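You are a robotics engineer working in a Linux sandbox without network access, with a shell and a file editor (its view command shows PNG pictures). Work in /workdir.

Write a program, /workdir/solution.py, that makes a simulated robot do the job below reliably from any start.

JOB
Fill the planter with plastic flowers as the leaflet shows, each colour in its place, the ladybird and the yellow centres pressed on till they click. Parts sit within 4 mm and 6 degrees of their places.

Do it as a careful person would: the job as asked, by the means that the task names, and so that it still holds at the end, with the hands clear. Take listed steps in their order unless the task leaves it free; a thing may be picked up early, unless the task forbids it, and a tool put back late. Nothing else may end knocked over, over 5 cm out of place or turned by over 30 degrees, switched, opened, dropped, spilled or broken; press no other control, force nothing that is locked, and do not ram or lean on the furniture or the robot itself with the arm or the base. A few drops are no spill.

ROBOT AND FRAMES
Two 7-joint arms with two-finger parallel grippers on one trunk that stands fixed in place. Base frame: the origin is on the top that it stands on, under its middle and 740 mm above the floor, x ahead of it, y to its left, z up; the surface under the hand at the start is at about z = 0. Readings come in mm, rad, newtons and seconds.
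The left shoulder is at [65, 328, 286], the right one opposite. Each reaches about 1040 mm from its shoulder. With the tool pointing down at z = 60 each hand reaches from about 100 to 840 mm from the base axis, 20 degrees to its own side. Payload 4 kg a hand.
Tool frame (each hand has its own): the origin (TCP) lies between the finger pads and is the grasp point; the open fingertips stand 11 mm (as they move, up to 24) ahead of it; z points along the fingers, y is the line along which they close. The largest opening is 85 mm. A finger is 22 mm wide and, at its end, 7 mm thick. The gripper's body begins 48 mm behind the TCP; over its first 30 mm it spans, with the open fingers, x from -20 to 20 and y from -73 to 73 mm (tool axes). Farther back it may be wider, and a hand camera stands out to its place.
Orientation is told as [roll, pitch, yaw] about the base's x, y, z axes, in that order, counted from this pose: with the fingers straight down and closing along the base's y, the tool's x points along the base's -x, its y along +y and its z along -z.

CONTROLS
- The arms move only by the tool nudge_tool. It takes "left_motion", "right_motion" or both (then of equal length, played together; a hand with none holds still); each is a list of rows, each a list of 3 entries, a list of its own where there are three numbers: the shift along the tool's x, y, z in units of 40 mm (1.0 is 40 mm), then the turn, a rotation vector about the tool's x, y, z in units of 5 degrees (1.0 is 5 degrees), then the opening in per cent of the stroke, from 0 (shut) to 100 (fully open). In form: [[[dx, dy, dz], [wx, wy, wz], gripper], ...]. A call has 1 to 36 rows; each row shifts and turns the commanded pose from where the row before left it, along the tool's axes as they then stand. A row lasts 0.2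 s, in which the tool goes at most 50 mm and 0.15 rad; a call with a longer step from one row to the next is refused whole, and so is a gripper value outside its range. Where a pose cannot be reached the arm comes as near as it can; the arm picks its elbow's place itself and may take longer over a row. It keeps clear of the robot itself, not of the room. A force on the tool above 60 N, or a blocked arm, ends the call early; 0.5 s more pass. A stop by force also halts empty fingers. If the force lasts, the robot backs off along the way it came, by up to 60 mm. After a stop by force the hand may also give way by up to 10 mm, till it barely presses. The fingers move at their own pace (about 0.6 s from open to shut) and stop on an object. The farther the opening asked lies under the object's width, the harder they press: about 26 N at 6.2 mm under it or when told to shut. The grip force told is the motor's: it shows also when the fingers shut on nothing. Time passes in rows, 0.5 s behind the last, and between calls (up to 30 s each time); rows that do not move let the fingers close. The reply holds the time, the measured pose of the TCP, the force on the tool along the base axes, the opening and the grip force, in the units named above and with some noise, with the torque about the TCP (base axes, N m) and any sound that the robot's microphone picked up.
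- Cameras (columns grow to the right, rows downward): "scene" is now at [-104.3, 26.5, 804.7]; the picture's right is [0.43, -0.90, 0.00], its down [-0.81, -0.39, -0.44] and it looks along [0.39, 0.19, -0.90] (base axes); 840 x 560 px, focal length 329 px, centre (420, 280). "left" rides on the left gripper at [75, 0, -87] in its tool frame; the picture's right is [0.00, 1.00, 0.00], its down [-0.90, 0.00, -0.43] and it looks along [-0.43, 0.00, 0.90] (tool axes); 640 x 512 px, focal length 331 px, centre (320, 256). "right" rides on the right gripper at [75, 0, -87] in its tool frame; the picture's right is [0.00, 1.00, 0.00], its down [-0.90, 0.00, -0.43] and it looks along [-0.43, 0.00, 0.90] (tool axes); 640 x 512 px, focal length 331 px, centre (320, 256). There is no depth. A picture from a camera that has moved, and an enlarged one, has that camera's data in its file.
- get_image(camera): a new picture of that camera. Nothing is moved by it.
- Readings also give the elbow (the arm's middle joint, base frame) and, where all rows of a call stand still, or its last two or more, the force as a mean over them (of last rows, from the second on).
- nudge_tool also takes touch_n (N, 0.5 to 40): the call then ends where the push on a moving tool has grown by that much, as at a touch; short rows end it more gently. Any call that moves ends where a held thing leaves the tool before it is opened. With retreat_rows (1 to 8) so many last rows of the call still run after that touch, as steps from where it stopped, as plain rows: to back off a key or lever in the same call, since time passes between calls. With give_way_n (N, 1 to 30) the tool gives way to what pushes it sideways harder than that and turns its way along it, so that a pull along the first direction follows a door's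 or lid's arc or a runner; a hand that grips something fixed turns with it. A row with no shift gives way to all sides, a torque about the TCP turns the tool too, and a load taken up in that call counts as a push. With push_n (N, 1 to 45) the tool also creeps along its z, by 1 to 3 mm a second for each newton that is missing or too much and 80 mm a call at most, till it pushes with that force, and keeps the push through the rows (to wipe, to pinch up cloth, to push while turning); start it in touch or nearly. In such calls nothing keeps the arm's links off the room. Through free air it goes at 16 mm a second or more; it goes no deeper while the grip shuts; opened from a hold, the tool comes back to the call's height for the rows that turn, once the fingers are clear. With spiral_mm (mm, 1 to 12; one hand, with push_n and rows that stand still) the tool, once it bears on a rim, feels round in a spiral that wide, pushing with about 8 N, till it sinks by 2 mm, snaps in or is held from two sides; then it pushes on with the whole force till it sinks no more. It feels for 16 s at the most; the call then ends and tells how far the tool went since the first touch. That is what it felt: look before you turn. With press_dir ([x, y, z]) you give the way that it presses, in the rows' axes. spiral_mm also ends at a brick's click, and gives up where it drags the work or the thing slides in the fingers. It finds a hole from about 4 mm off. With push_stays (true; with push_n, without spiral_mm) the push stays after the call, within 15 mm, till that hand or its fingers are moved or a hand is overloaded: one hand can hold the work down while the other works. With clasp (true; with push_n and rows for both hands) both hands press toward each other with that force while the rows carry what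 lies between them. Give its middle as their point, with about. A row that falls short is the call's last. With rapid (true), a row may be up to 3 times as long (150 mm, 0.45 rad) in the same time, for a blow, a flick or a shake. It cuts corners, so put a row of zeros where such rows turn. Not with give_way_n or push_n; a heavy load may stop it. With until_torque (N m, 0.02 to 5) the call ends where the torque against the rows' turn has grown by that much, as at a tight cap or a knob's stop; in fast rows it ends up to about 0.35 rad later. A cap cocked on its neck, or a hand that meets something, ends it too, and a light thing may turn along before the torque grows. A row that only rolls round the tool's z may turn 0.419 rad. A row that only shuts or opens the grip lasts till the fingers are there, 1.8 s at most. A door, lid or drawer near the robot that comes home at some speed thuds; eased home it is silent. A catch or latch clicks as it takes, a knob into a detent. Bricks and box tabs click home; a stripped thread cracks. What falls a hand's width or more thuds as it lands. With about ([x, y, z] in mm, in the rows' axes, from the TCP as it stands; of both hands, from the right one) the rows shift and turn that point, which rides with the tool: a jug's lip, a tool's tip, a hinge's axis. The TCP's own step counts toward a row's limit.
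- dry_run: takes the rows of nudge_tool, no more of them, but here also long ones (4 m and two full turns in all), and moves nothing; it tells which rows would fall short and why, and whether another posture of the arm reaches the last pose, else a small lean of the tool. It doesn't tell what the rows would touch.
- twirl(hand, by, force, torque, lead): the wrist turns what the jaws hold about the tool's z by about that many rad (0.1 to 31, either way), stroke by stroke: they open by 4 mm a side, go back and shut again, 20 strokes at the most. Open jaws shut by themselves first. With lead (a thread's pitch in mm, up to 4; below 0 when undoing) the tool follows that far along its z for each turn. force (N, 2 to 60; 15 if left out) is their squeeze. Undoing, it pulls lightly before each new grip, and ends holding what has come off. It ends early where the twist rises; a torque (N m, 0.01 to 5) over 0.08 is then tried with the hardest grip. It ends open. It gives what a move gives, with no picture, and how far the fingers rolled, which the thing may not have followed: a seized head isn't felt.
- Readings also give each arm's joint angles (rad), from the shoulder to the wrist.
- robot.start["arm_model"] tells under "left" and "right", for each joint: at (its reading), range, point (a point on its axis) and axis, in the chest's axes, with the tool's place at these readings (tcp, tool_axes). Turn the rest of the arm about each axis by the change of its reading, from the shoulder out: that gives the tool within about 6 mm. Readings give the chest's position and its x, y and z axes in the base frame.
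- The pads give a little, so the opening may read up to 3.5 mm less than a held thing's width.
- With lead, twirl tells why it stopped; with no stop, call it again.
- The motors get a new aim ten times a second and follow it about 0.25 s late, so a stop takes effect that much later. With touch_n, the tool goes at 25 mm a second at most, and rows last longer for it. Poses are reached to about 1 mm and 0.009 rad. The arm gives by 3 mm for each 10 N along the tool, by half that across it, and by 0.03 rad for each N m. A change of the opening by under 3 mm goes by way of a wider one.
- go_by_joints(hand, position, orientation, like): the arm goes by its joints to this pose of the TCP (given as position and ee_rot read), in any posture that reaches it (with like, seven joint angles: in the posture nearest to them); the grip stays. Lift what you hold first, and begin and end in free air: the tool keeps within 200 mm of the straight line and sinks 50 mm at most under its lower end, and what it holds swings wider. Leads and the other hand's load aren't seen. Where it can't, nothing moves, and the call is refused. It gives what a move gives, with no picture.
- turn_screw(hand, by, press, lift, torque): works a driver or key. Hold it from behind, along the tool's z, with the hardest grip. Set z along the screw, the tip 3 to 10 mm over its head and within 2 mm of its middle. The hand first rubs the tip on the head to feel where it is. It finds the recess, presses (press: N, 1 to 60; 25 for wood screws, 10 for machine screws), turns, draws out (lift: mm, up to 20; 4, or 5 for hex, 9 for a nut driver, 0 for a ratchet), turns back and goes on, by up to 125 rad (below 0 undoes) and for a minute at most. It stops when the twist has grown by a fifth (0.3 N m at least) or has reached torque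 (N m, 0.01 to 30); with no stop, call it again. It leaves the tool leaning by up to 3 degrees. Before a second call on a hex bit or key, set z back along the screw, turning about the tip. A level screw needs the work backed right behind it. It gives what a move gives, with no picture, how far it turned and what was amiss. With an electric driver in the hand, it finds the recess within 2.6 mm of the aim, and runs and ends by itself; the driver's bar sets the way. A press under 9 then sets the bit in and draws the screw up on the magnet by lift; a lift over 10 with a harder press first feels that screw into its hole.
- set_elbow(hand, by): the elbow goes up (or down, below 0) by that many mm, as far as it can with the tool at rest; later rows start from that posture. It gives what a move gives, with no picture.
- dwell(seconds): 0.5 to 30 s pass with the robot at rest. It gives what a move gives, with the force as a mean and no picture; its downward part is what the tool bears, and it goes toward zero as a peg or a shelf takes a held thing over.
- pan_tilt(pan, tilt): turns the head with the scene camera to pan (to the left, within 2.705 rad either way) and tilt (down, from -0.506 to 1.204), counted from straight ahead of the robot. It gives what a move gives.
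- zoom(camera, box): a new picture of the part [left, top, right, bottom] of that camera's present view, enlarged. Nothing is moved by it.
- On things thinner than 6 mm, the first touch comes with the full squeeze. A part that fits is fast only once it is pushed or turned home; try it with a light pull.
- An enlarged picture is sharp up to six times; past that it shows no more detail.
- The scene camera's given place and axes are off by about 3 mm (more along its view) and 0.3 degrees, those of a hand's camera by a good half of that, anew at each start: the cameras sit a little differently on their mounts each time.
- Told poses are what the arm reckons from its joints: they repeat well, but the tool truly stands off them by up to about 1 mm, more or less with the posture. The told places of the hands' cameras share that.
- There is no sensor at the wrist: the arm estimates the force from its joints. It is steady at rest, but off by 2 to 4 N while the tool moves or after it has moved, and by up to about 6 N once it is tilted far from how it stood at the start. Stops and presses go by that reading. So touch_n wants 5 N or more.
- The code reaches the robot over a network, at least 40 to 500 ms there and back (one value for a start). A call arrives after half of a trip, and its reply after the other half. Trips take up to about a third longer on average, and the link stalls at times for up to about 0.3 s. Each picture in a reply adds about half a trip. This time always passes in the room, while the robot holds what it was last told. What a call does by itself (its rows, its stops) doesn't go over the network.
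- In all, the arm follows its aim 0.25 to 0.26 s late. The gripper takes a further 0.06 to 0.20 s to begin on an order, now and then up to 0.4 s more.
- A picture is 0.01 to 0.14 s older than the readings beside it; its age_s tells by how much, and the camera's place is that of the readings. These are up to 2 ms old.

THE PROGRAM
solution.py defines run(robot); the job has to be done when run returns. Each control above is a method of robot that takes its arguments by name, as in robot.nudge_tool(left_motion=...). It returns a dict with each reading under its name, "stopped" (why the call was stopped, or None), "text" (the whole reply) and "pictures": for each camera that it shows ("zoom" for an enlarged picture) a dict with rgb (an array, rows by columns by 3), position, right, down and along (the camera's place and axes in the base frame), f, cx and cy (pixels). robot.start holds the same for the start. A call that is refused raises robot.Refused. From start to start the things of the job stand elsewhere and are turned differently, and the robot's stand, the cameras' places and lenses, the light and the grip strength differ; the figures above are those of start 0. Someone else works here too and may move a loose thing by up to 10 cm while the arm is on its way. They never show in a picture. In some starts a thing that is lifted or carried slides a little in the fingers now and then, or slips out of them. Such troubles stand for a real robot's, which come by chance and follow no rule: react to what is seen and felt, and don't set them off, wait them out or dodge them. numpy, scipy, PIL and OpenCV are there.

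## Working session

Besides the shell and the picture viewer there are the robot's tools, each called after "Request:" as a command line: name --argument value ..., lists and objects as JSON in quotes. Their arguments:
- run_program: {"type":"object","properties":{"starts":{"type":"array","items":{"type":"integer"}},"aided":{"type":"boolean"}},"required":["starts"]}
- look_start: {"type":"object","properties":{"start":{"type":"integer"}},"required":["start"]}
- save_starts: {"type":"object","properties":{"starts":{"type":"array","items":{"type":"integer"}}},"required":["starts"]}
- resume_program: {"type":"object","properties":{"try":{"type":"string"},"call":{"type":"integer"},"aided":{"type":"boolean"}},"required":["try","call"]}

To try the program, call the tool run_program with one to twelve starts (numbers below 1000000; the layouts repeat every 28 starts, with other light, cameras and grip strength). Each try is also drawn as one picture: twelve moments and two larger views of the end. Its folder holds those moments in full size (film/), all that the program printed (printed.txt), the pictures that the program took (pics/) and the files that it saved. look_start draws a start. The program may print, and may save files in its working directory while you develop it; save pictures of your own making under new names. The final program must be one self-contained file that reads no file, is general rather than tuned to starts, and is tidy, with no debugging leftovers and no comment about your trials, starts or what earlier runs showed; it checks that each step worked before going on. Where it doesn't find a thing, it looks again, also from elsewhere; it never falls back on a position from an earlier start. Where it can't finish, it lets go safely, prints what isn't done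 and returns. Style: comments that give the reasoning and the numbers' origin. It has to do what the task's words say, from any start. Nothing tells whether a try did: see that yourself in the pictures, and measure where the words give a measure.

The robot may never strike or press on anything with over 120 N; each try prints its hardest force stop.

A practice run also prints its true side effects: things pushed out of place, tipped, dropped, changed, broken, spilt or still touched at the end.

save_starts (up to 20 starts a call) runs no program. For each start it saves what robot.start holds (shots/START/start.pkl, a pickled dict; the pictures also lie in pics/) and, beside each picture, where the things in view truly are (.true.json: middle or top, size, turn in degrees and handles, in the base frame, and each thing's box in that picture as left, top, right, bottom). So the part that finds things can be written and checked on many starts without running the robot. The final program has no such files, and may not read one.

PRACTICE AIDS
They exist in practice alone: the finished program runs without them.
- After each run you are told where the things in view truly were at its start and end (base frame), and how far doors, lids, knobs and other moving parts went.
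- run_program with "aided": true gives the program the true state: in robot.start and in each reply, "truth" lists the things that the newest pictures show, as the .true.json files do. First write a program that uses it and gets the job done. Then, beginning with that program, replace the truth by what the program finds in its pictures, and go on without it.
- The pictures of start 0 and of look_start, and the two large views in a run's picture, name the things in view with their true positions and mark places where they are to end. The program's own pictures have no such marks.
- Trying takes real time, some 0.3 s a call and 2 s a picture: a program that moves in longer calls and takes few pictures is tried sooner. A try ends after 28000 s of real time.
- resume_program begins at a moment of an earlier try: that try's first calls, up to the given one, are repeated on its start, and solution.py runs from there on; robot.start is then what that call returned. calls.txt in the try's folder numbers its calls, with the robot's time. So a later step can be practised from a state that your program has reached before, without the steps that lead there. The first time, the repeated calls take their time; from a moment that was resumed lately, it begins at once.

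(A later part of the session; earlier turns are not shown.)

```bash
cd /workdir && cat src/h_scout.py src/i_plan.py
```

```text
# ---------------------------------------------------------------- looking about

class Scout:
    """Keeps what is known of the table up to date."""

    def __init__(self, robot, pilot):
        self.robot, self.pilot, self.table = robot, pilot, pilot.table
        self.scene = Camera(robot, "scene")
        self.ahead = 0.7 * robot.start["head pan, tilt"][0]  # the head begins facing the work
        self.doubted = []  # places where a part seemed to be, but was not when seen from close by
        self.lost = {}  # for each sort and colour of which a part went astray, where that was

    def look(self, camera, points=None, margin=0.0):
        view = camera.whole() if points is None else camera.enlarged(points, margin)
        view.balance(self.table.bare)
        return view

    def overviews(self):
        """Pictures of the scene camera in several directions, with the arms out of the way."""
        for arm in self.pilot.arms:
            self.pilot.park(arm)
        for pan, tilt in [(0, 1.1), (0.5, 1.0), (-0.5, 1.0), (0, 0.8)]:
            self.robot.pan_tilt(pan=self.ahead + pan, tilt=tilt)
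            yield self.look(self.scene)

    def vantages(self, centre=None):
        """Cameras and their pictures for a search. After the scene camera, the hands look down
        from all over the table, first where most has been hidden."""
        table = self.table
        for whole in self.overviews():
            yield self.scene, whole
        places = np.array([place for place in table.ground[::4, ::4].reshape(-1, 3)
                           if table.holds(place, 15)])
        likely = 1.1 - pick(table.bare_mask(whole), whole.project(places))
        kit = 300 * heading(self.ahead)
        if table.leaflet is not None:  # the kit is laid out in front of its leaflet
            x, y, _ = carry(inverse(table.leaflet), places).T
            likely *= (x < -40) | (np.abs(y - LEAFLET_MIDDLE) > 215)
            kit = carry(table.leaflet, [-320, LEAFLET_MIDDLE, 0])
        centre = kit if centre is None else centre
        likely *= np.exp(-np.sum((places - centre) ** 2, axis=1) / 400 ** 2)
        lookouts = [(arm, arm.from_polar(azimuth, radius, 340.0, 0.0, 0.0))
                    for arm in self.pilot.arms for azimuth in np.arange(-2.0, 2.1, 0.5)
                    for radius in (260.0, 420.0, 580.0)]
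        lookouts = [(arm, tool, np.hypot(*(places - tool[:3, 3])[:, :2].T) < 170)
                    for arm, tool in lookouts
                    if tool[1, 3] * arm.shoulder[1] > 0 and norm(tool[:2, 3]) > 200]
        for _ in range(14):
            arm, tool, covered = lookouts.pop(np.argmax([likely[c].sum() for _, _, c in lookouts]))
            log('lookout', arm.name, tool[:3, 3])  #DBG
            try:
                self.pilot.travel(arm, tool, descend=False)
            except Setback:
                continue
            likely[covered] *= 0.25
            arm.set_opening(STROKE)
            yield arm, self.look(arm)

    def clear_view(self):
        """Gets the arms out of the way, having seen where the table ends at the walls."""
        self.pilot.draw_in()
        for pan, tilt in [(self.ahead, 1.1), (-1.1, 0.85)]:
            self.robot.pan_tilt(pan=pan, tilt=tilt)
            self.table.carve(self.look(self.scene))
        log('corner', self.table.corner(), self.table.edge.min(axis=0), self.table.edge.max(axis=0))  #DBG
        self.pilot.park_both()

    def survey(self):
        """Finds the planter, the leaflet and the loose parts."""
        table, planter = self.table, None
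        for camera, whole in self.vantages():
            table.carve(whole)
            for guess in planter_guesses(whole):
                if planter is None and table.holds(guess[:3, 3]):
                    close = self.look(camera, carry(guess, PLANTER[0]), 40)
                    planter = planter_by_holes(close, guess)
            # The leaflet is sought where something small and blue is printed or lies.
            prints = [whole.on_level(pixels.mean(axis=0), DOT_HEIGHT)
                      for pixels in blobs(planter_blue(whole), 40)]
            prints = [place for place in prints if table.holds(place)]
            while prints and table.leaflet is None:
                place = min(prints, key=lambda p: norm(p - 620 * heading(self.ahead)))
                prints = [other for other in prints if norm(other - place) > 70]
                reading = read_leaflet(self.look(camera, place, 150))
                if reading:
                    table.leaflet, table.seats = reading[0], seats_in_order(reading[1])
            if planter is not None and table.leaflet is not None:
                table.planter = planter
                return self.scan(camera, whole)
        raise Setback("the planter or its leaflet is nowhere to be seen")

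    def missing(self, kind, colour):
        """Whether more seats wait for such a part than parts are known."""
        wanted = [seat for seat in self.table.seats if not seat.filled]
        count = Counter((seat.kind, seat.colour) for seat in wanted)
        count.subtract((part.kind, part.colour) for part in self.table.parts)
        return count[kind, colour] > 0

    def believable(self, place):
        return (self.table.holds(place)
                and sum(norm((other - place)[:2]) < 15 for other in self.doubted) < 2)

    def hide_known(self, view, but=()):
        """Blanks out the parts that are accounted for."""
        for pieces, pose in self.table.bodies(but):
            if pieces is not RACK and pieces is not PLANTER:
                view.hidden = view.hidden | view.cover(pieces, pose, 4)
        return view

    def scan(self, camera, whole):
        """Adds the missing parts that this picture shows, and maps what else is in it."""
        table, hidden = self.table, whole.hidden
        whole.hidden = hidden | whole.cover(LEAFLET, table.leaflet)
        if any(self.missing(kind, "green") for kind in STEMS):
            self.scan_for_stems(camera, self.hide_known(whole))
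        for sort in dict.fromkeys((seat.kind, seat.colour) for seat in table.seats):
            if self.missing(*sort) and sort in self.lost:
                self.scan_for_lost(camera, self.hide_known(whole), *sort)
            if self.missing(*sort) and sort[0] not in STEMS:
                self.scan_for_upright(camera, self.hide_known(whole), *sort)
        whole.hidden = hidden
        table.carve(whole)

    def scan_for_stems(self, camera, whole):
        for place in filter(self.believable, standing_stems(whole)):
            close = self.look(camera, [place + UP * 30, place + UP * TALL.height], 22)
            kind, pose, trust = spot_stem(close, place)
            log_fit('scan', close, kind, pose, trust)  #DBG
            if trust > kind.trust:
                self.table.enter(Part(kind, "green", pose))

    def scan_for_upright(self, camera, whole, kind, colour):
        table = self.table
        for place in self.patches(whole, colour, 0.6 * min(kind.radius, 15), 2 * kind.radius + 20):
            if not table.floor(place) and all(norm(p.middle() - place) > 15 for p in table.parts):
                close = self.look(camera, place, kind.radius + 20)
                pose, trust = spot(close, kind, colour, upright(place * [1, 1, 0]), 12)
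                log_fit('scan ' + colour, close, kind, pose, trust)  #DBG
                if trust > kind.trust:
                    table.enter(Part(kind, colour, pose, fallen=(kind, colour) in self.lost))

    def scan_for_lost(self, camera, whole, kind, colour):
        places = self.patches(whole, kind.tint(colour), 20 if colour == "white" else 4,
                              2.6 * kind.size + 20)
        for place in sorted(places, key=lambda p: norm(p - self.lost[kind, colour]))[:4]:
            close = self.hide_known(self.look(camera, place, 1.6 * kind.size + 15))
            pose, trust = spot_fallen([close], kind, colour, place, self.table.floor)
            log_fit('scan lost', close, kind, pose, trust)  #DBG
            if trust > kind.trust:
                return self.table.enter(Part(kind, colour, pose, fallen=True))

    def patches(self, view, colour, narrowest, longest):
        """The middles of patches of a colour and size on the table or on the kit."""
        mask = cv2.morphologyEx(view.colour(colour), cv2.MORPH_OPEN, disc(1))
        for pixels in blobs(cv2.morphologyEx(mask, cv2.MORPH_CLOSE, disc(1)), 8):
            points = view.on_level(pixels, PLANTER_TOP + 7.0)
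            if not self.table.floor(points.mean(axis=0)):
                points = view.on_level(pixels, 7.0)
            middle, sides, _ = cv2.minAreaRect(points[:, :2].astype(np.float32))
            place = np.array([*middle, points[0, 2]])
            if min(sides) > narrowest and max(sides) < longest and self.believable(place):
                yield place

    def known(self, seat):
        parts = [part for part in self.table.parts
                 if part.kind is seat.kind and part.colour == seat.colour]
        return min(parts, default=None, key=lambda part: apart(part.pose, self.table.planter)
                   + 1000 * (len(part.failed) - part.fallen))

    def find(self, seat):
        """A part for the seat. One that has gone astray is sought first, since it may lie in
        the way of what is still to be built."""
        sort = seat.kind, seat.colour
        vantages = self.vantages(self.lost.get(sort))
        while not self.known(seat) or (sort in self.lost and self.missing(*sort)):
            vantage = next(vantages, None)
            if vantage is None:
                self.doubted.clear()
                break
            self.scan(*vantage)
        if not self.known(seat):
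            self.lost.setdefault(sort, self.table.planter[:3, 3])
            raise Setback("it is nowhere to be seen")
        return self.known(seat)

    def lose(self, part):
        self.lost[part.kind, part.colour] = part.middle()

    def forget(self, arm, part):
        """The part is not where it was thought to be: looks round for it from where the hand is."""
        self.table.parts.remove(part)
        self.doubted.append(part.middle())
        self.lose(part)
        self.scan(arm, self.look(arm))
        raise Setback("it is no longer where it was seen")

    def sight(self, arm, part, span):
        """Measures an upright part again from where the hand is."""
        view = self.look(arm, carry(part.pose, part.kind.corners), span + 6)
        pose, trust = spot(view, part.kind, part.colour, part.pose, span)
        log_fit('sight', view, part.kind, pose, trust)  #DBG
        if trust < part.kind.trust:
            self.forget(arm, part)
        part.pose = pose
        return view

    def examine(self, arm, part):
        """Finds out how a fallen part lies, by looking at it from two sides."""
        kind, views = part.kind, []
        yaw = bearing(part.middle() - arm.shoulder) + math.pi
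        if apart(part.pose, self.table.planter) < 200:  # across the row, the stems hide least
            across = heading(yaw_of(self.table.planter) + math.pi / 2)
        else:
            across = heading(yaw + math.pi / 2)
        for side in (-1, 1):
            self.pilot.hover(arm, part.middle() + 45 * heading(yaw) + side * 70 * across, yaw,
                             100 + kind.size)
            arm.set_opening(STROKE)
            views.append(self.hide_known(self.look(arm, part.middle(), kind.size + 40), [part]))
        pose, trust = spot_fallen(views, kind, part.colour, part.middle(), self.table.floor)
        for view in views: log_fit('examine', view, kind, pose, trust)  #DBG
        if trust < part.kind.trust:
            self.forget(arm, part)
        part.pose = pose

    def match_planter(self, view):
        """Updates the planter's pose if the view shows it. A part of its outline fits in many
        places, so it counts as moved only if it fits clearly better elsewhere."""
        table, hidden = self.table, view.hidden

        def fitted(guess):
            for seat in table.seats:
                if seat.filled:
                    view.hidden = view.hidden | view.cover(seat.kind.pieces, guess @ seat.place, 4)
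            result = fit([view], PLANTER_FACE, guess, [3, 3, 0, 0, 0, 0.05], reach=9.0, spacing=3.0)
            log_fit('planter', view, PLANTER_FACE, *result)  #DBG
            view.hidden = hidden
            return result

        pose, share = fitted(table.planter)
        if share < 0.93:
            moved = fitted(locate(view, planter_blue(view), PLANTER_FACE, table.planter, 115,
                                  np.arange(-12, 13) * 0.05, grain=6.0)[0])
            if moved[1] > share + 0.07:
                pose, share = moved
        if share > TRUST:
            table.planter = pose
        return share > TRUST

    def track_planter(self, arm):
        """Follows the planter: it is light, and someone may have moved it."""
        view = self.look(arm)
        if arm.part:
            view.hide(arm.part.kind.pieces, view.tool @ arm.grip)
        if not self.match_planter(view):
            found = any(self.match_planter(whole) for whole in self.overviews())
            raise Setback("the planter " + ("has been moved" if found else "is out of sight"))
        self.table.carve(view)

    def calibrate(self, arm):
        """Finds how the hand camera sits on its mount. The planter's holes are viewed from
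        two heights and from opposite sides; only the true mount makes all views agree."""
        table = self.table
        ground = table.heights(margins=[20])[20]
        options = []
        for hole, yaw in itertools.product(HOLES, np.arange(0, math.pi, 0.26)):
            x, y, _ = carry(table.planter, hole)
            tools = [pose_of([x, y, z], tool_axes(yaw_of(table.planter) + yaw + side))
                     for z, side in [(210, 0), (110, 0), (110, math.pi), (210, math.pi)]]
            if all(arm.reaches(tool) and intrusion(ground, carry(tool, hand_points(STROKE))) < -15
                   for tool in tools):
                options.append((abs(hole[0]) / 100 + abs(math.cos(yaw)), tools))
        if not options:
            return  # too far away to work on the planter; it can still fetch things
        sightings = []
        for tool in min(options, key=lambda option: option[0])[1]:
            self.pilot.travel(arm, tool)
            self.track_planter(arm)
            holes = [hole for hole in HOLES if apart(table.planter @ upright(hole), tool) < 135]
            if len(holes) < 2:
                raise Setback("the planter has been moved")
            view = self.look(arm, carry(table.planter, holes), 20)
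            for hole in holes:
                place = spot_dark(view, HOLE, carry(table.planter, hole), 9)
                if place is not None:
                    sightings.append((view, hole, view.project(place), view.scale(place)))

        def misfit(guess):
            planter = table.planter @ upright([*guess[6:8], 0], guess[8])
            gaps = [guess[:6] * [0.05, 0.05, 0.05, 30, 30, 30]]  # mounts are within 2 mm, 0.2 deg
            for view, hole, pixel, scale in sightings:
                view.remount(guess[:6])
                gaps.append((view.project(carry(planter, hole)) - pixel) / scale)
            return np.concatenate(gaps)

        result = least_squares(misfit, np.zeros(9), loss="soft_l1", f_scale=0.3)
        log('calibrated', arm.name, result.x.round(4).tolist(), len(sightings), result.fun.std())  #DBG
        if len({id(sighting[0]) for sighting in sightings}) < 4 or result.fun.std() > 0.35:
            raise Setback("the views of the planter do not agree")
        arm.mount, arm.calibrated = result.x[:6], True
        table.planter = table.planter @ upright([*result.x[6:8], 0], result.x[8])


# ---------------------------------------------------------------- choosing grips

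GAP = 9.0  # the fingers open this much wider than the part
PAD = 11.0  # half a finger's width
PALM = 26.0  # half the palm's width, plus a stem tip's radius and as much to spare
CROWDING = {0: np.inf, 2: 12.0, 6: 4.0, 12: 1.0, 20: 0.0}  # cost of each clearance
DETOUR = 14.0  # cost of setting a part down on the way to its seat
LEANS = np.radians([0, 5, -5, 10, -10, 15, -15, 20, -20, 26, -26, 34, -34])
# To right a fallen part the hand leans further, until its body or its camera nears the table.
STEEP_LEANS = np.radians([0, 15, -15, 30, -30, -40, 45, 52, 60, 67])

OVER_FLOWERS = 182.0  # a part at this height clears the finished flowers

Hold = namedtuple("Hold", "arm tool width")


def is_upright(pose):
    return tilt_of(pose) < 0.1


def grips_on(part):
    """Tool poses and widths that grip the part as it lies, closing on a level line."""
    kind, pose = part.kind, part.pose
    handles = [carry(pose, handle) for handle in kind.handles[:1 if is_upright(pose) else None]]
    if math.sin(tilt_of(pose)) < 0.1:
        yaws = [bearing(pose[:3, :3] @ heading(spin)) for spin in kind.spins]
    else:
        yaws = bearing(pose[:3, 2]) + np.array([0, math.pi])
    for points, yaw in itertools.product(handles, yaws):
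        across = points @ heading(yaw + math.pi / 2)
        corner = sum(points[np.abs(across - end) < 0.3].mean(axis=0)
                     for end in (across.min(), across.max())) / 2
        corner[2] = max(kind.bottom(pose) + 2, corner[2] - (14 if is_upright(pose) else 7))
        for lean in LEANS if is_upright(pose) else STEEP_LEANS:
            # The more a pad leans, the nearer its lowest corner comes to the part's middle.
            axes, side = tool_axes(yaw, lean), math.copysign(1, lean)
            offset = max(PAD * (1 - abs(lean) / (math.pi / 4)), -3)
            if kind is COLLAR and is_upright(pose) and abs(lean) > 0.2:
                # Held further up the pads' edge, it lets its stem pass the palm at less lean.
                passing = PALM + PAD + 1 - (TALL.height - STEM_STEP - 2) * abs(math.sin(lean))
                offset = max(offset, passing / math.cos(lean))
            on_tool = [-side * PAD, 0, fingertips(np.ptp(across))]
            yield (pose_of(corner + side * offset * heading(yaw) - axes @ on_tool, axes),
                   np.ptp(across))


def lean_of(tool):
    return math.pi - tilt_of(tool)


def reluctance(failed, arm, tool):
    """The cost of trying again much as in the holds that failed."""
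    return 6 * sum(hold.arm is arm and norm(hold.tool[:3, :3] - tool[:3, :3]) < 0.6
                   for hold in failed)


class Planner:
    """Weighs the ways to bring a part to one seat, as the table is now."""

    def __init__(self, arms, table, seat, part):
        self.arms, self.table, self.seat = arms, table, seat
        self.maps = table.heights([part] + [other for other in table.seats
                                            if other.hole == seat.hole and seat.filled])
        self.seat_maps = table.heights([part] + [other for other in table.seats
                                                 if other.hole == seat.hole])
        self.weighed = {}

    @staticmethod
    def strain(arm, tool, width, maps, rise):
        """Cost of working at this pose; the arm must be able to go straight up from it."""
        leeway = min(arm.leeway(shifted(tool, UP * z)) for z in (-3, rise))
        if leeway < 0:
            return np.inf
        room = clearance(maps, carry(tool, hand_points(round(width + GAP))))
        twist = arm.polar(tool)[3] / WRIST_TURN
        return CROWDING[room] + max(3 - leeway / 3, 0) + 0.4 * twist ** 2

    def passes_stem(self, tool):
        """Whether the tip of the seat's stem stays short of the palm or beside it."""
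        seat = self.seat
        tip = carry(inverse(tool) @ self.table.planter @ seat.place, UP * seat.depth)
        return seat.kind is not COLLAR or abs(tip[0]) > PALM - 1

    def viewpoint(self, arm, tool):
        """For a tool pose at the seat, the pose from which the camera sees the seat's entry
        past the held part; None if the arm has no room for that."""
        seat, planter = self.seat, self.table.planter
        if seat.kind not in ON_STEMS:
            backs = (shifted(tool, UP * seat.depth - back * tool[:3, 2]) for back in (45, 35))
            return next(filter(arm.reaches, backs), None)
        # Rays that slope by less than 0.4 to the fingers pass any part. The best one crosses
        # the row a little off the vertical: no green lies behind the tip, and an error in
        # height hardly shows as a shift.
        tool = shifted(tool, UP * (OVER_FLOWERS - seat.place[2, 3]))
        rays = block([-0.26, -0.08, 0.1], [-0.25, 0, 0.25], [1]) @ tool[:3, :3].T
        rays /= -rays[:, 2:]
        along, across, _ = np.abs(rays @ planter[:3, :3]).T
        to_tip = carry(planter @ seat.place, UP * seat.depth) - (tool @ CAMERA_ON_TOOL)[:3, 3]
        for ray in rays[np.argsort(np.hypot(along, across - 0.3))]:
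            there = shifted(tool, to_tip + ray * to_tip[2])
            if arm.reaches(there) and intrusion(self.maps[6], carry(there, hand_points(50))) < -12:
                return there
        return None

    def at_seat(self, arm, grip, width):
        """The cost of seating a part that is held so, and its best turn about its axis."""
        seat, options = self.seat, []
        rise = OVER_FLOWERS - seat.place[2, 3] + 10
        for yaw in seat.kind.alike() if arm.calibrated else []:
            tool = self.table.planter @ seat.place @ upright([0, 0, 0], yaw) @ inverse(grip)
            if lean_of(tool) < 0.82 and self.passes_stem(tool):
                # Seen along the row, the stems would hide one another.
                along = abs(tool[:3, 0] @ self.table.planter[:3, 0])
                cost = self.strain(arm, tool, width, self.seat_maps, rise)
                cost += 2 * along ** 4 + 12 * lean_of(tool) + reluctance(seat.failed, arm, tool)
                options.append((cost, yaw, tool))
        best = np.inf, 0.0
        for cost, yaw, tool in sorted(options, key=lambda option: option[0]):
            there = self.viewpoint(arm, tool) if cost < best[0] else None
            if there is not None:
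                best = min(best, (cost + max(3 - arm.leeway(there) / 3, 0), yaw))
        return best

    def onward(self, hold, part):
        """The cost of what follows a grip: seating the part, or setting it down once more."""
        grip = inverse(hold.tool) @ part.pose
        detour = DETOUR + 12 * (lean_of(grip) + 0.45 * (part.kind is COLLAR))
        if not is_upright(part.pose):
            detour += 20 + 20 * lean_of(grip)
            if part.kind not in STEMS:
                return detour
        key = (hold.arm, round(norm(grip[:3, 3]) / 5),
               *grip[:3, 0 if part.kind.folds else 2:3].round(2).ravel())
        if key not in self.weighed:
            self.weighed[key] = self.at_seat(hold.arm, grip, hold.width)[0]
        return min(self.weighed[key], detour)

    def best_hold(self, part):
        """The cheapest way to pick the part up, and its cost."""
        options = []
        for arm, (tool, width) in itertools.product(self.arms, grips_on(part)):
            cost = self.strain(arm, tool, width, self.maps, 70) + 4 * lean_of(tool)
            cost += 0.8 if arm.parked else 0.1 * abs(arm.polar(tool)[3] - arm.polar(arm.pose)[3])
            cost += reluctance(part.failed, arm, tool)
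            options.append((cost, Hold(arm, tool, width)))
        best, least = None, np.inf
        for cost, hold in sorted(options, key=lambda option: option[0]):
            if cost < least and cost + self.onward(hold, part) < least:
                best, least = hold, cost + self.onward(hold, part)
        return best, least

    def best_drag(self, part):
        """The arm, the pose of its shut fingers on the part, and the shift that frees the part."""
        corners = carry(part.pose, part.kind.corners)
        top = np.array([*part.middle()[:2], corners[:, 2].max()])
        corners[:, 2] = corners[:, 2].min() + 3
        presses = []
        for arm, yaw, lean in itertools.product(self.arms, np.arange(24) * math.pi / 12, LEANS[:7]):
            axes = tool_axes(yaw, lean)
            tool = pose_of(top - axes @ [-np.sign(lean) * PAD / 2, 0, fingertips(0)], axes)
            presses.append((self.strain(arm, tool, -GAP, self.maps, 70) + 20 * abs(lean), arm, tool))
        options = []
        for length, angle in itertools.product((25, 45), np.arange(12) * math.pi / 6):
            shift = length * heading(angle)
            if any(intrusion(self.maps[2], corners + shift * k) > 0 for k in (0.33, 0.67, 1)):
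                continue
            onward = self.best_hold(Part(part.kind, part.colour, shifted(part.pose, shift)))[1]
            for cost, arm, tool in sorted(presses, key=lambda press: press[0])[:8]:
                cost += self.strain(arm, shifted(tool, shift), -GAP, self.maps, 70)
                options.append((cost + min(onward, 200) - length / 40, arm, tool, shift))
        cost, *drag = min(options, default=[np.inf], key=lambda option: option[0])
        if cost == np.inf:
            raise Setback("it lies where the fingers cannot get at it")
        return drag

    def free_places(self, arm):
        """Some bare places with room all round, near the planter and the hand."""
        table = self.table
        room = cv2.distanceTransform((self.maps[20] == 0).astype(np.uint8), cv2.DIST_L2, 5) * CELL
        places = table.ground[::4, ::4].reshape(-1, 3)
        places = places[pick(room, cells_of(places)) > 25]
        costs = (np.linalg.norm(places - table.planter[:3, 3], axis=1)
                 + 0.5 * np.linalg.norm(places - arm.pose[:3, 3], axis=1)
                 - 4 * np.minimum(pick(room, cells_of(places)), 60))
        chosen = []
        for place in places[np.argsort(costs)]:
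            if all(norm(place - other) > 90 for other in chosen) and table.holds(place, 90):
                chosen.append(place)
        return chosen[:10]

    def best_rest(self, arm):
        """Where and how to set down what the arm holds, so that it is easiest to go on from.
        Returns the tool's pose and the pose in which the part should come to rest."""
        kind, axis = arm.part.kind, arm.grip[:3, 2]
        righting = math.atan2(axis[0], -axis[2])  # the lean at which the part is upright
        tipping = math.atan2(kind.radius, kind.height / 2) - 0.07  # from less, it rights itself
        hand = hand_points(round(arm.width + GAP))
        options = []
        for lean in [righting] if abs(righting) < 0.7 else STEEP_LEANS:
            tilt = abs(wrap(righting - lean))
            tool = pose_of([0, 0, 0], tool_axes(0, lean))
            held = tool @ arm.grip
            height = max(-kind.bottom(held), 2 - carry(tool, hand)[:, 2].min())
            tool[:3, 3] = -kind.middle(held) * [1, 1, 0] + UP * height
            settling = -tilt if tilt < tipping else math.pi / 2 - tilt
            axes = turn(settling * heading(bearing(held[:3, 2]) + math.pi / 2)) @ held[:3, :3]
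            drop = height + kind.bottom(held) + kind.height / 2 * abs(settling)
            for (rank, place), yaw in itertools.product(enumerate(self.free_places(arm)),
                                                        np.arange(12) * math.pi / 6):
                there = upright(place, yaw)
                cost = self.strain(arm, there @ tool, arm.width, self.maps, 70)
                options.append((cost + 0.4 * rank + 0.3 * drop + 4 * tilt + 30 * (tilt > tipping),
                                there @ tool, there @ kind.resting(axes, np.zeros(3))))
        best, least = None, np.inf
        for cost, tool, rest in sorted(options, key=lambda option: option[0])[:40]:
            if cost + 2 + 6 * (kind is COLLAR) < least:
                cost += min(self.best_hold(Part(kind, arm.part.colour, rest))[1], 200)
                if cost < least:
                    best, least = (tool, rest), cost
        if best is None:
            raise Setback("there is nowhere to set it down")
        return best
```

```bash
cd /workdir && cat src/j_job.py src/z_debug.py exp/tumble.py exp/drop.py
```

```text
# ---------------------------------------------------------------- the job

TOUCH = 7.0  # N; the force reading wanders by up to 4 N on the move
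PRESSES = (10, 14, 19, 25)  # N; the gentlest that snaps a cap on leaves it least strained
# A part that catches stands 7 mm high or more; the grip's height is known to about 3 mm.
HEIGHT_SLACK = 4.5
TURN_SLACK = math.radians(3.5)  # the job allows 6 degrees, and the pictures are good to one
PECKS = np.vstack([np.zeros(3), lathe([(0.9, 0)], sides=6)[[0, 3, 1, 4, 2, 5]],
                   lathe([(1.6, 0)], sides=8)])  # a lead-in takes a part from about 0.7 mm off
ATTEMPTS = 14


class Job:
    def __init__(self, robot):
        self.arms = [Arm(robot, "left"), Arm(robot, "right")]
        self.table = Table(self.arms)
        self.pilot = Pilot(self.arms, self.table)
        self.scout = Scout(robot, self.pilot)
        self.setbacks = Setback, robot.Refused
        self.bound_for = self.first_grip = self.first_fit = self.first_width = None

    def planner(self, seat, part):
        return Planner(self.arms, self.table, seat, part)

    # ------------------------------------------------------------ picking up

    def approach(self, seat, part):
        """Looks at the part and at what is round it from above."""
        hold, _ = self.planner(seat, part).best_hold(part)
        arm = hold.arm if hold else min(self.arms, key=lambda a: norm(a.shoulder - part.middle()))
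        yaw = yaw_of(hold.tool) if hold else bearing(part.middle() - arm.shoulder)
        if part.fallen:
            self.scout.examine(arm, part)
        self.pilot.hover(arm, carry(part.pose, part.kind.handles[0].mean(axis=0)), yaw + math.pi)
        if is_upright(part.pose):
            self.scout.sight(arm, part, 14)
        self.scout.scan(arm, self.scout.look(arm))

    def drag(self, seat, part):
        """Draws a part out of a tight place, with the shut fingers pressing lightly on its top."""
        arm, tool, shift = self.planner(seat, part).best_drag(part)
        log('DRAG', arm.name, np.degrees(arm.polar(tool)[3:]).round(), shift)  #DBG
        arm.set_opening(0)
        self.pilot.travel(arm, shifted(tool, UP * 10))
        arm.slide(shifted(tool, UP * -4), 1.0, touch_n=TOUCH)
        arm.slide(shifted(arm.aim, shift), 4.0, push_n=TOUCH, press_dir=(-tool[2, :3]).tolist())
        part.pose, part.fallen = shifted(part.pose, shift), True
        arm.aim = pose_of(arm.pose[:3, 3], tool[:3, :3])
        arm.move(shifted(arm.aim, UP * 40), 10.0)

    def grasp(self, seat, part):
        """Closes the fingers on the part where it is. Returns the arm."""
        kind = part.kind
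        hold, cost = self.planner(seat, part).best_hold(part)
        if hold is None:
            if not seat.filled:
                self.drag(seat, part)
            raise Setback("the fingers could not get at it")
        arm, tool, width = hold
        log('choose', hold.arm.name, np.degrees(hold.arm.polar(hold.tool)[3:]).round(), 'cost %.1f' % cost)  #DBG
        part.failed.append(hold)
        grip = inverse(tool) @ part.pose
        fingers = carry(tool, hand_points(round(width + GAP)))[:, 2].min()
        hover = UP * (carry(part.pose, kind.corners)[:, 2].max() - fingers + 18)
        arm.set_opening(width + GAP)
        self.pilot.travel(arm, shifted(tool, hover))
        if is_upright(part.pose) and not seat.filled:
            self.scout.sight(arm, part, 8)
            tool = part.pose @ inverse(grip)
            arm.move(shifted(tool, hover))
        if not arm.slide(tool, 5.0, touch_n=TOUCH) and arm.pose[2, 3] > tool[2, 3] + 2:
            raise Setback("the fingers met something")
        arm.set_opening(0)
        if abs(arm.width + 1 - width) > 4.5:
            arm.set_opening(width + GAP)
            part.fallen = True
            raise Setback("the fingers did not get hold of it")
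        part.failed.pop()
        if part in self.table.parts:
            self.table.parts.remove(part)
        arm.part, arm.grip, self.bound_for = part, inverse(arm.pose) @ part.pose, seat
        arm.grip[1, 3] = grip[1, 3]  # the closing fingers centre it
        log('grip', arm.grip[:3, 3], arm.width)  #DBG
        self.first_grip, self.first_fit, self.first_width = arm.grip, arm.grip, arm.width
        if kind not in STEMS:
            # The closing fingers may turn it, but they do not lift or tip it.
            self.first_fit, _ = self.fit_in_hand(arm)
            spin = yaw_of(inverse(arm.grip) @ self.first_fit) if is_upright(part.pose) else 0.0
            arm.grip = self.first_grip = arm.grip @ upright([0, 0, 0], spin)
            arm.grip[1, 3] = self.first_fit[1, 3]
        return arm

    def fit_in_hand(self, arm):
        """The held part's pose in the tool's frame, as the hand camera shows it."""
        kind, colour = arm.part.kind, arm.part.colour
        view = self.scout.look(arm, carry(arm.pose @ self.first_grip, kind.corners), 10)
        guess = view.tool @ self.first_grip
        closing, axis = view.tool[:3, 1], guess[:3, 2]
        axes = np.column_stack([np.cross(closing, axis), closing, axis])
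        doubt = [0.3, 0.5, 4, 0.01, 0.06, 0] if kind in STEMS else [1, 0.5, 2, 0.01, 0.03, 0.15]
        held_at = np.clip(carry(inverse(self.first_grip), UP * 15)[2], 0, kind.height)
        fits = []
        for spin in (0, 0.25, -0.25, 0.5, -0.5) if kind.folds > 1 else [0]:
            fits.append(refine([view], kind, colour, guess @ upright([0, 0, 0], spin), doubt,
                               reach=6.0, axes=axes, pivot=UP * held_at))
            if fits[-1][1] > 0.9:
                break
        pose, share = max(fits, key=lambda result: result[1])
        if kind is LADYBIRD:
            pose, _ = face_ladybird(view, pose)
        log_fit('hold', view, kind, pose, share)  #DBG
        return inverse(view.tool) @ pose, share

    def check_hold(self, arm):
        """Follows the part if it slides in the fingers; returns how far it has since the last
        check. Only the change from the first picture counts, so errors of the model cancel."""
        if arm.has_dropped():
            raise Setback("it slipped out of the fingers")
        kind = arm.part.kind
        seen, share = self.fit_in_hand(arm)
        if share < kind.trust or abs(arm.width - self.first_width) > 3.5:
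            arm.part.fallen = True
            raise Setback("it is no longer between the pads")
        before, arm.grip = arm.grip, seen @ inverse(self.first_fit) @ self.first_grip
        slid = np.linalg.norm(carry(arm.grip, kind.corners) - carry(before, kind.corners), axis=1)
        change = inverse(self.first_grip) @ arm.grip
        log('   in hand', pp(change), 'slid %.1f share %.2f' % (slid.max(), share), arm.width)  #DBG
        # A turn about its own axis leaves it held as well as before.
        if kind not in STEMS and norm(change[:3, 3]) + 20 * tilt_of(change) > 6:
            arm.part.fallen = True
            raise Setback("it has slid too far in the fingers")
        return slid.max()

    # ------------------------------------------------------------ setting down

    def release(self, arm):
        part, arm.part = arm.part, None
        part.pose = arm.pose @ arm.grip
        arm.set_opening(arm.width + GAP)
        return part

    def unload(self, arm):
        """Sets down what the hand holds, or looks for it if it has slipped out."""
        seat = self.bound_for
        if arm.part and arm.stopped:
            arm.rest(3)  # lets emptied fingers close
        if arm.has_dropped():
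            part = self.release(arm)
            log('DROPPED', pp(part.pose))  #DBG
            if apart(part.pose, self.table.planter @ seat.place) < 4:
                seat.filled = True  # most likely, and it is inspected next
                return
            self.scout.lose(part)
            self.pilot.hover(arm, part.middle() * [1, 1, 0], yaw_of(arm.pose) + math.pi, 300)
            arm.set_opening(STROKE)
            self.scout.scan(arm, self.scout.look(arm))
        elif arm.part:
            tool, rest = self.planner(seat, arm.part).best_rest(arm)
            log('SET DOWN', pp(rest), np.degrees(arm.polar(tool)[3:]).round())  #DBG
            self.pilot.travel(arm, shifted(tool, UP * 20))
            arm.slide(shifted(tool, UP * -0.5), 2.5, touch_n=TOUCH)
            part = self.release(arm)
            part.fallen |= not is_upright(part.pose)
            part.pose = rest
            self.table.enter(part)
            arm.move(shifted(arm.aim, UP * 60), 10.0)

    # ------------------------------------------------------------ fitting

    def sight_seat(self, arm, seat):
        """Where the hole, the peg or the stem's tip is, seen past the part in the hand."""
        planter = self.table.planter
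        entry = carry(planter @ seat.place, UP * seat.depth)
        view = self.scout.look(arm, entry, 20)
        view.hide(seat.kind.pieces, view.tool @ arm.grip)
        if seat.kind in STEMS:
            place = spot_dark(view, HOLE, carry(planter, HOLES[seat.hole]), 9)
            log_fit('hole', view, HOLE, upright(entry if place is None else place), place is not None)  #DBG
        elif seat.kind is LADYBIRD:
            place = spot_dark(view, PEG, carry(planter, PEG_AT), 9)
            log_fit('peg', view, PEG, upright(entry if place is None else place), place is not None)  #DBG
        else:
            # A stem leans by up to a degree in its hole, so only its top tells where to aim.
            stem = seat.stem
            above = stem.height - (6 if seat.kind is CENTRE else 26)
            pose, _ = locate(view, view.colour("greenish"), stem.pieces,
                             upright(entry - UP * stem.height), 9, grain=0.8, above=above)
            pose, share = refine([view], stem, "green", pose, [2, 2, 0, 0, 0, 0], reach=1.5,
                                 above=max(above, stem.height - 12), spacing=0.4)
            log_fit('tip', view, stem, pose, share)  #DBG
            place = pose[:3, 3] if share > TRUST else None
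        if place is None:
            raise Setback("its seat cannot be made out")
        return np.array([*place[:2], entry[2] - seat.depth])

    def seated_tool(self, arm, seat, yaw):
        """The tool's pose with the part that it holds in its seat."""
        return self.table.planter @ seat.place @ upright([0, 0, 0], yaw) @ inverse(arm.grip)

    def put(self, arm, seat):
        """Carries the part to its seat, aims it by sight and pushes it home. Returns False,
        still holding it, if it cannot be seated as it is held."""
        for _ in range(4):
            planner, planter = self.planner(seat, arm.part), self.table.planter
            cost, yaw = planner.at_seat(arm, arm.grip, arm.width)
            if cost == np.inf:
                return False
            tool = planner.viewpoint(arm, self.seated_tool(arm, seat, yaw))
            lift = max(OVER_FLOWERS - seat.kind.bottom(tool @ arm.grip), 0)
            self.pilot.travel(arm, shifted(tool, UP * lift))
            slid = self.check_hold(arm)
            self.scout.track_planter(arm)
            moved = np.abs(carry(planter, HOLES) - carry(self.table.planter, HOLES)).max()
            if slid < 4 and moved < 10:
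                break
        else:
            raise Setback("it or the planter does not stay where it is")
        seat.failed.append(Hold(arm, tool, arm.width))
        arm.move(tool)
        offset = self.sight_seat(arm, seat) - (self.table.planter @ seat.place)[:3, 3]
        for _ in range(3):
            home = shifted(self.seated_tool(arm, seat, yaw), offset)
            if apart(home, arm.pose) > 10:  # across first, then down between the flowers
                arm.move(shifted(home, UP * (arm.aim[2, 3] - home[2, 3])))
            arm.settle(shifted(home, UP * (seat.depth + 6)), arm.grip[:3, 3])
            if self.check_hold(arm) < 1.0:
                break
        self.push_home(arm, seat, home)
        seat.failed.pop()
        return True

    def push_home(self, arm, seat, home):
        """Lowers the tool to this pose, feeling for the way in, and lets go there."""
        def short():
            return arm.pose[2, 3] - home[2, 3]

        def lower():
            arm.slide(shifted(arm.aim, UP * (home[2, 3] - 1 - arm.aim[2, 3])), 2.5, touch_n=TOUCH)
            log('lowered: short %.1f' % short(), arm.sounds, 'touch' * bool(arm.stopped), (arm.pose[:3, :3].T @ ((arm.pose - home)[:3, 3] * [1, 1, 0])).round(1)[:2])  #DBG
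            return short() < HEIGHT_SLACK or snapped() or arm.has_dropped()

        def press(force, **options):
            arm.rest(4, push_n=force, press_dir=(-arm.pose[2, :3]).tolist(), **options)
            arm.aim = pose_of(arm.pose[:3, 3], arm.aim[:3, :3])
            log('pressed', force, options, 'short %.1f' % short(), arm.sounds)  #DBG

        def snapped():
            return arm.sounds.rfind("snap") > arm.sounds.rfind("pop")

        arm.sounds = "snap" * seat.home
        # Friction holds a part that lands on a lead-in or on a stem's shoulder, and a loose stem
        # follows any rubbing on it. So the part is lifted off and tried a little to one side.
        for aside in PECKS:
            if lower():
                break
            arm.aim = pose_of(arm.pose[:3, 3], arm.aim[:3, :3])
            arm.slide(shifted(home, aside + UP * (short() + 4)), 2.0)
        else:
            press(8, spiral_mm=4)
            if not lower():
                arm.move(shifted(arm.aim, UP * (seat.depth + 25 - short())), 5.0)
                seat.filled = seat.home = False
                raise Setback("it would not go in")
        for force in PRESSES if seat.kind in SNAPS else ():
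            if not snapped() and not arm.has_dropped():
                press(force)
        self.release(arm)
        seat.filled, seat.home = True, seat.kind not in SNAPS or snapped()
        arm.move(shifted(arm.aim, UP * {COLLAR: 20, TALL: 70, SHORT: 70}.get(seat.kind, 45)), 10.0)

    def inspect(self, arm, seat):
        """Measures the seated part from where the hand is, and returns it."""
        table = self.table
        kind, goal = seat.kind, table.planter @ seat.place
        view = self.scout.look(arm, carry(goal, kind.corners), 14)
        if kind in (COLLAR, HEAD):
            view.hide([lathe([(4.5, kind.height), (4.5, seat.depth)])], goal)
        for other in table.seats:
            if other.filled and other.place[2, 3] >= seat.place[2, 3] + kind.height:
                view.hidden |= view.cover(other.kind.pieces, table.planter @ other.place, 2)
        pose, trust = spot(view, kind, seat.colour, goal, 9)
        log_fit('placed', view, kind, pose, trust)  #DBG
        log('   off', pp(inverse(goal) @ pose), 'trust %.2f' % trust)  #DBG
        if trust < kind.trust:
            seat.unseen += 1
            if seat.unseen % 3 == 0:  # it has been sought from both sides
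                later = table.seats[table.seats.index(seat) + 1:]
                if any(other.filled and other.hole == seat.hole for other in later):
                    seat.attempts = ATTEMPTS  # it cannot have left, so it is only hidden
                else:
                    seat.filled = seat.home = False
                    self.scout.lose(Part(kind, seat.colour, goal))
            raise Setback("it is not to be seen in its seat")
        twist = wrap(yaw_of(pose) - yaw_of(goal), 2 * math.pi / kind.folds) if kind.folds else 0.0
        seat.unseen, seat.checked = 0, seat.home and abs(twist) < TURN_SLACK
        return Part(kind, seat.colour, pose)

    def correct(self, seat, part):
        """Grips the part again in its seat, turns it true and pushes it home."""
        log('CORRECT', seat)  #DBG
        arm = self.grasp(seat, part)
        tools = [self.seated_tool(arm, seat, yaw) for yaw in seat.kind.alike()]
        tool = min(tools, key=lambda pose: norm(pose[:3, :3] - arm.pose[:3, :3]))
        if seat.kind.folds:
            arm.slide(shifted(tool, (arm.pose @ arm.grip - tool @ arm.grip)[:3, 3]))
        self.push_home(arm, seat, shifted(arm.aim, UP * (tool[2, 3] - arm.aim[2, 3])))
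        return arm

    # ------------------------------------------------------------ the whole job

    def attempt(self, seat):
        """One go at the seat, from whatever state the last one left."""
        for arm in self.arms:
            self.unload(arm)
        if seat.filled:
            top = carry(self.table.planter @ seat.place, UP * seat.kind.height)
            arm = min(self.arms, key=lambda a: (not a.calibrated,
                                                norm(a.shoulder - top) + 250 * a.parked))
            yaw = yaw_of(self.table.planter) + math.pi * (seat.looks + 0.5)
            seat.looks += 1
            self.pilot.hover(arm, top, yaw, 120, aside=70 * (seat.kind is COLLAR))
            arm.set_opening(STROKE)
            self.scout.track_planter(arm)
        else:
            part = self.scout.find(seat)
            self.approach(seat, part)
            arm = self.grasp(seat, part)
            arm.move(shifted(arm.aim, UP * (55 if part.kind in STEMS else 30)), 12.0)
            if not ((is_upright(part.pose) or part.kind in STEMS) and self.put(arm, seat)):
                return  # the next attempt sets it down where it can be gripped better
        part = self.inspect(arm, seat)
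        if not seat.checked:
            self.inspect(self.correct(seat, part), seat)

    def prepare(self):
        """Finds the kit and calibrates the hand cameras. Returns whether the work can begin."""
        for _ in range(4):
            try:
                if not any(arm.parked for arm in self.arms):
                    self.scout.clear_view()
                self.scout.survey()
                log_table(self)  #DBG
                for arm in self.arms:
                    if not arm.calibrated:
                        self.scout.calibrate(arm)
                break
            except self.setbacks as setback:
                print(f"Getting ready: {setback}.")
                self.arms.reverse()  # one arm's trouble must not hold up the other
        return self.table.planter is not None and any(arm.calibrated for arm in self.arms)

    def work_through(self):
        """Always works on the first seat that is not known to be right. It stops at one that
        stays empty, since the later steps build on the earlier ones."""
        while True:
            seat = next((seat for seat in self.table.seats
                         if not seat.checked and (seat.attempts < ATTEMPTS or not seat.home)), None)
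            if seat is None or seat.attempts >= ATTEMPTS:
                return
            seat.attempts += 1
            log('=====', seat, seat.attempts, 'cpu %.0f real %.0f' % (time.process_time(), time.time() - T0))  #DBG
            try:
                self.attempt(seat)
            except self.setbacks as setback:
                print(f"The {seat}: {setback}.")

    def doubt_turns(self):
        """Collars and heads sit loose on their stems, so a knock may have turned them."""
        for seat in self.table.seats:
            if seat.kind.folds:
                seat.checked = False

    def finish(self):
        """Sets down anything still held, takes the hands clear and tells what is left."""
        for arm, _ in itertools.product(self.arms, range(3)):
            try:
                self.unload(arm)
                self.pilot.park(arm)
            except self.setbacks as setback:
                print(f"Clearing the {arm.name} hand: {setback}.")
        left = [str(seat) for seat in self.table.seats if not seat.checked]
        if left or not self.table.seats:
            print("Not done:", ", ".join(left) or "the whole kit")
        else:
            print("The planter is finished.")
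        log_end(self)  #DBG


def run(robot):
    job = Job(robot)
    if job.prepare():
        job.work_through()
        if all(seat.home for seat in job.table.seats):
            job.doubt_turns()
            job.work_through()
    job.finish()


import os, sys, traceback, pickle, time
np.set_printoptions(suppress=True, precision=2, linewidth=200)
LOG = open('log.txt', 'w'); COUNT = [0]; T0 = time.time()
os.makedirs('dbg', exist_ok=True)
def log(*a): print(*a, file=LOG, flush=True)
def pp(T): return '%s yaw %.1f tilt %.1f' % (T[:3, 3].round(2), np.degrees(yaw_of(T)), np.degrees(tilt_of(T)))
def log_reply(arm, r):
    n = arm.name; st = [f.name for f in traceback.extract_stack()[-7:-2]]
    extra = [l for l in r['text'].split('\n') if l.split(':')[0] not in r or 'sound' in l or 'heard' in l]
    log('  .', n[0], r['time'], '>'.join(s for s in st if s not in ('play', 'run', 'build', '<module>', '_run_code', 'slide')), r[n + '_position'], r[n + '_ee_rot'], 'F', r[n + '_ft_force'], 'w', r[n + '_grip_width'], r[n + '_finger_force'], 'q3', r[n + '_joint angles'][2], (r['stopped'] or '')[:110], extra or '')
def log_fit(tag, view, kind, pose, share):
    COUNT[0] += 1; pieces = getattr(kind, 'pieces', kind)
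    log('#%d' % COUNT[0], tag, getattr(kind, 'name', ''), pp(pose), 'share %.2f' % share)
    im = view.rgb.astype(np.uint8).copy(); im[(view.hidden > 0) & (np.indices(view.hidden.shape).sum(0) % 8 == 0)] = (0, 160, 255)
    p, n = outline(view, pieces, pose, 1.0)
    for u in view.project(carry(pose, p)): cv2.circle(im, (int(u[0] * 8), int(u[1] * 8)), 10, (255, 0, 255), -1, cv2.LINE_AA, 3)
    cv2.putText(im, '%s %.2f' % (tag, share), (5, 40), 0, .8, (255, 255, 0), 2)
    cv2.imwrite('dbg_%03d.jpg' % COUNT[0], im[..., ::-1])
def log_table(job):
    t = job.table
    log('planter', pp(t.planter), 'leaflet', pp(t.leaflet), [s.colour for s in sorted(t.seats[9::2], key=lambda s: s.hole)])
    for p in t.parts: log('  ', p.colour, p.kind.name, pp(p.pose))
    h = t.heights(margins=[2])[2]
    cv2.imwrite('map_%03d.png' % COUNT[0], cv2.applyColorMap(np.clip(np.sqrt(h) * 14, 0, 255).astype(np.uint8), cv2.COLORMAP_JET)[::-1, ::-1])
_print = print
def print(*a, **k):
    if 'file' in k: return _print(*a, **k)
    log('PRINT', *a)
    if str(a[0]).startswith(('Not', 'The planter is fin', 'CRASH')): _print(*(str(x)[:80] for x in a))
def log_end(job):
    sc = job.scout; sc.robot.pan_tilt(pan=float(bearing(job.table.planter[:3, 3] + [160, 0, 0])), tilt=1.0)
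    r = sc.robot.get_image(camera='scene'); sc.look(sc.scene)
    v = sc.look(sc.scene, carry(job.table.planter, block((-150, 150), (-30, 30), (0, 160))), 10)
    cv2.imwrite('end.jpg', v.rgb.astype(np.uint8)[..., ::-1]); log_table(job); log('real time', time.time() - T0)
    T = r.get('truth')
    if T:
        pickle.dump(T, open('truth_end.pkl', 'wb'))
_run = run
def run(robot):
    try: _run(robot)
    except Exception as e:
        log(traceback.format_exc()); print('CRASH', repr(e))

# experiment: let go of parts on purpose to practise the recovery; nothing is built
_put = Job.put; DONE = set(); RNG = np.random.default_rng(int(time.time()) + os.getpid())
def put(self, arm, seat):
    if seat in DONE:
        if seat.kind in STEMS: return _put(self, arm, seat)
        log('PRINT EXPERIMENT recovered', seat, seat.attempts); seat.checked = True
        return False
    pl = self.planner(seat, arm.part); DONE.add(seat)
    if seat.kind in STEMS:
        arm.move(shifted(arm.aim, [*RNG.normal(0, 8, 2), RNG.uniform(0, 120)])); lean = 0
    else:
        lean = 92
        p = max(pl.free_places(arm)[:8], key=lambda p: -abs(norm((p - arm.shoulder)[:2]) - 600) - abs(p[0] - 400))
        az = bearing(p - arm.shoulder)
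        self.pilot.travel(arm, pose_of(p + UP * 230, tool_axes(az + math.pi, 0)))
        arm.slide(pose_of(p + UP * 160, tool_axes(az + math.pi, math.radians(lean + 10 * (seat.kind is HEAD)))))
    log('PRINT EXPERIMENT drop', seat)
    arm.set_opening(arm.width + 25); arm.rest(3); arm.set_opening(0)
    if lean > 50: arm.slide(pose_of(p + UP * 230, tool_axes(az + math.pi, 0)))
    raise Setback('experiment')
Job.put = put
def run(robot):
    job = Job(robot); job.prepare()
    order = ORDERS[int(robot.start['head pan, tilt'][0] * 1000) % 2]
    for k in order:
        seat = job.table.seats[k]
        while not seat.checked and seat.attempts < 8:
            seat.attempts += 1; log('=====', seat, seat.attempts, 'cpu %.0f real %.0f' % (time.process_time(), time.time() - T0))
            try: job.attempt(seat)
            except job.setbacks as e: print(seat, e)
            except Exception: log(traceback.format_exc()); print('CRASH'); return
    job.finish()
ORDERS = [[9, 11, 13, 1, 3, 4, 5]] * 2

# experiment: let go of parts on purpose to practise the recovery
_put = Job.put; DONE = set(); RNG = np.random.default_rng(int(time.time()) + os.getpid())
PLAN = {0: (80, 0), 2: (20, 0), 5: (0, 1), 7: (0, 1), 9: (88, 0), 10: (88, 0), 11: (88, 0), 12: (0, 1), 13: (0, 1), 16: (0, 1), 17: (0, 1)}
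def put(self, arm, seat):
    k = self.table.seats.index(seat)
    if k in DONE or k not in PLAN: return _put(self, arm, seat)
    lean, over = PLAN[k]; pl = self.planner(seat, arm.part)
    if over:
        cost, yaw = pl.at_seat(arm, arm.grip, arm.width)
        if cost == np.inf: return False
        tool = self.seated_tool(arm, seat, yaw)
        tool = shifted(tool, UP * (OVER_FLOWERS - seat.place[2, 3]) + [*RNG.normal(0, 18, 2), 0])
        self.pilot.travel(arm, tool)
    else:
        p = max(pl.free_places(arm)[:6], key=lambda p: -abs(norm((p - arm.shoulder)[:2]) - 560) - abs(p[0] - 400))
        az = bearing(p - arm.shoulder)
        self.pilot.travel(arm, pose_of(p + UP * 230, tool_axes(az + math.pi, 0)))
        arm.slide(pose_of(p + UP * (230 if seat.kind in STEMS else 190), tool_axes(az + math.pi, math.radians(lean))))
    DONE.add(k); log('PRINT EXPERIMENT drop', k, lean, over)
    arm.set_opening(arm.width + 25); arm.rest(3); arm.set_opening(0)
    if lean > 50: arm.slide(pose_of(p + UP * 230, tool_axes(az + math.pi, 0)))
    raise Setback('experiment')
Job.put = put
```

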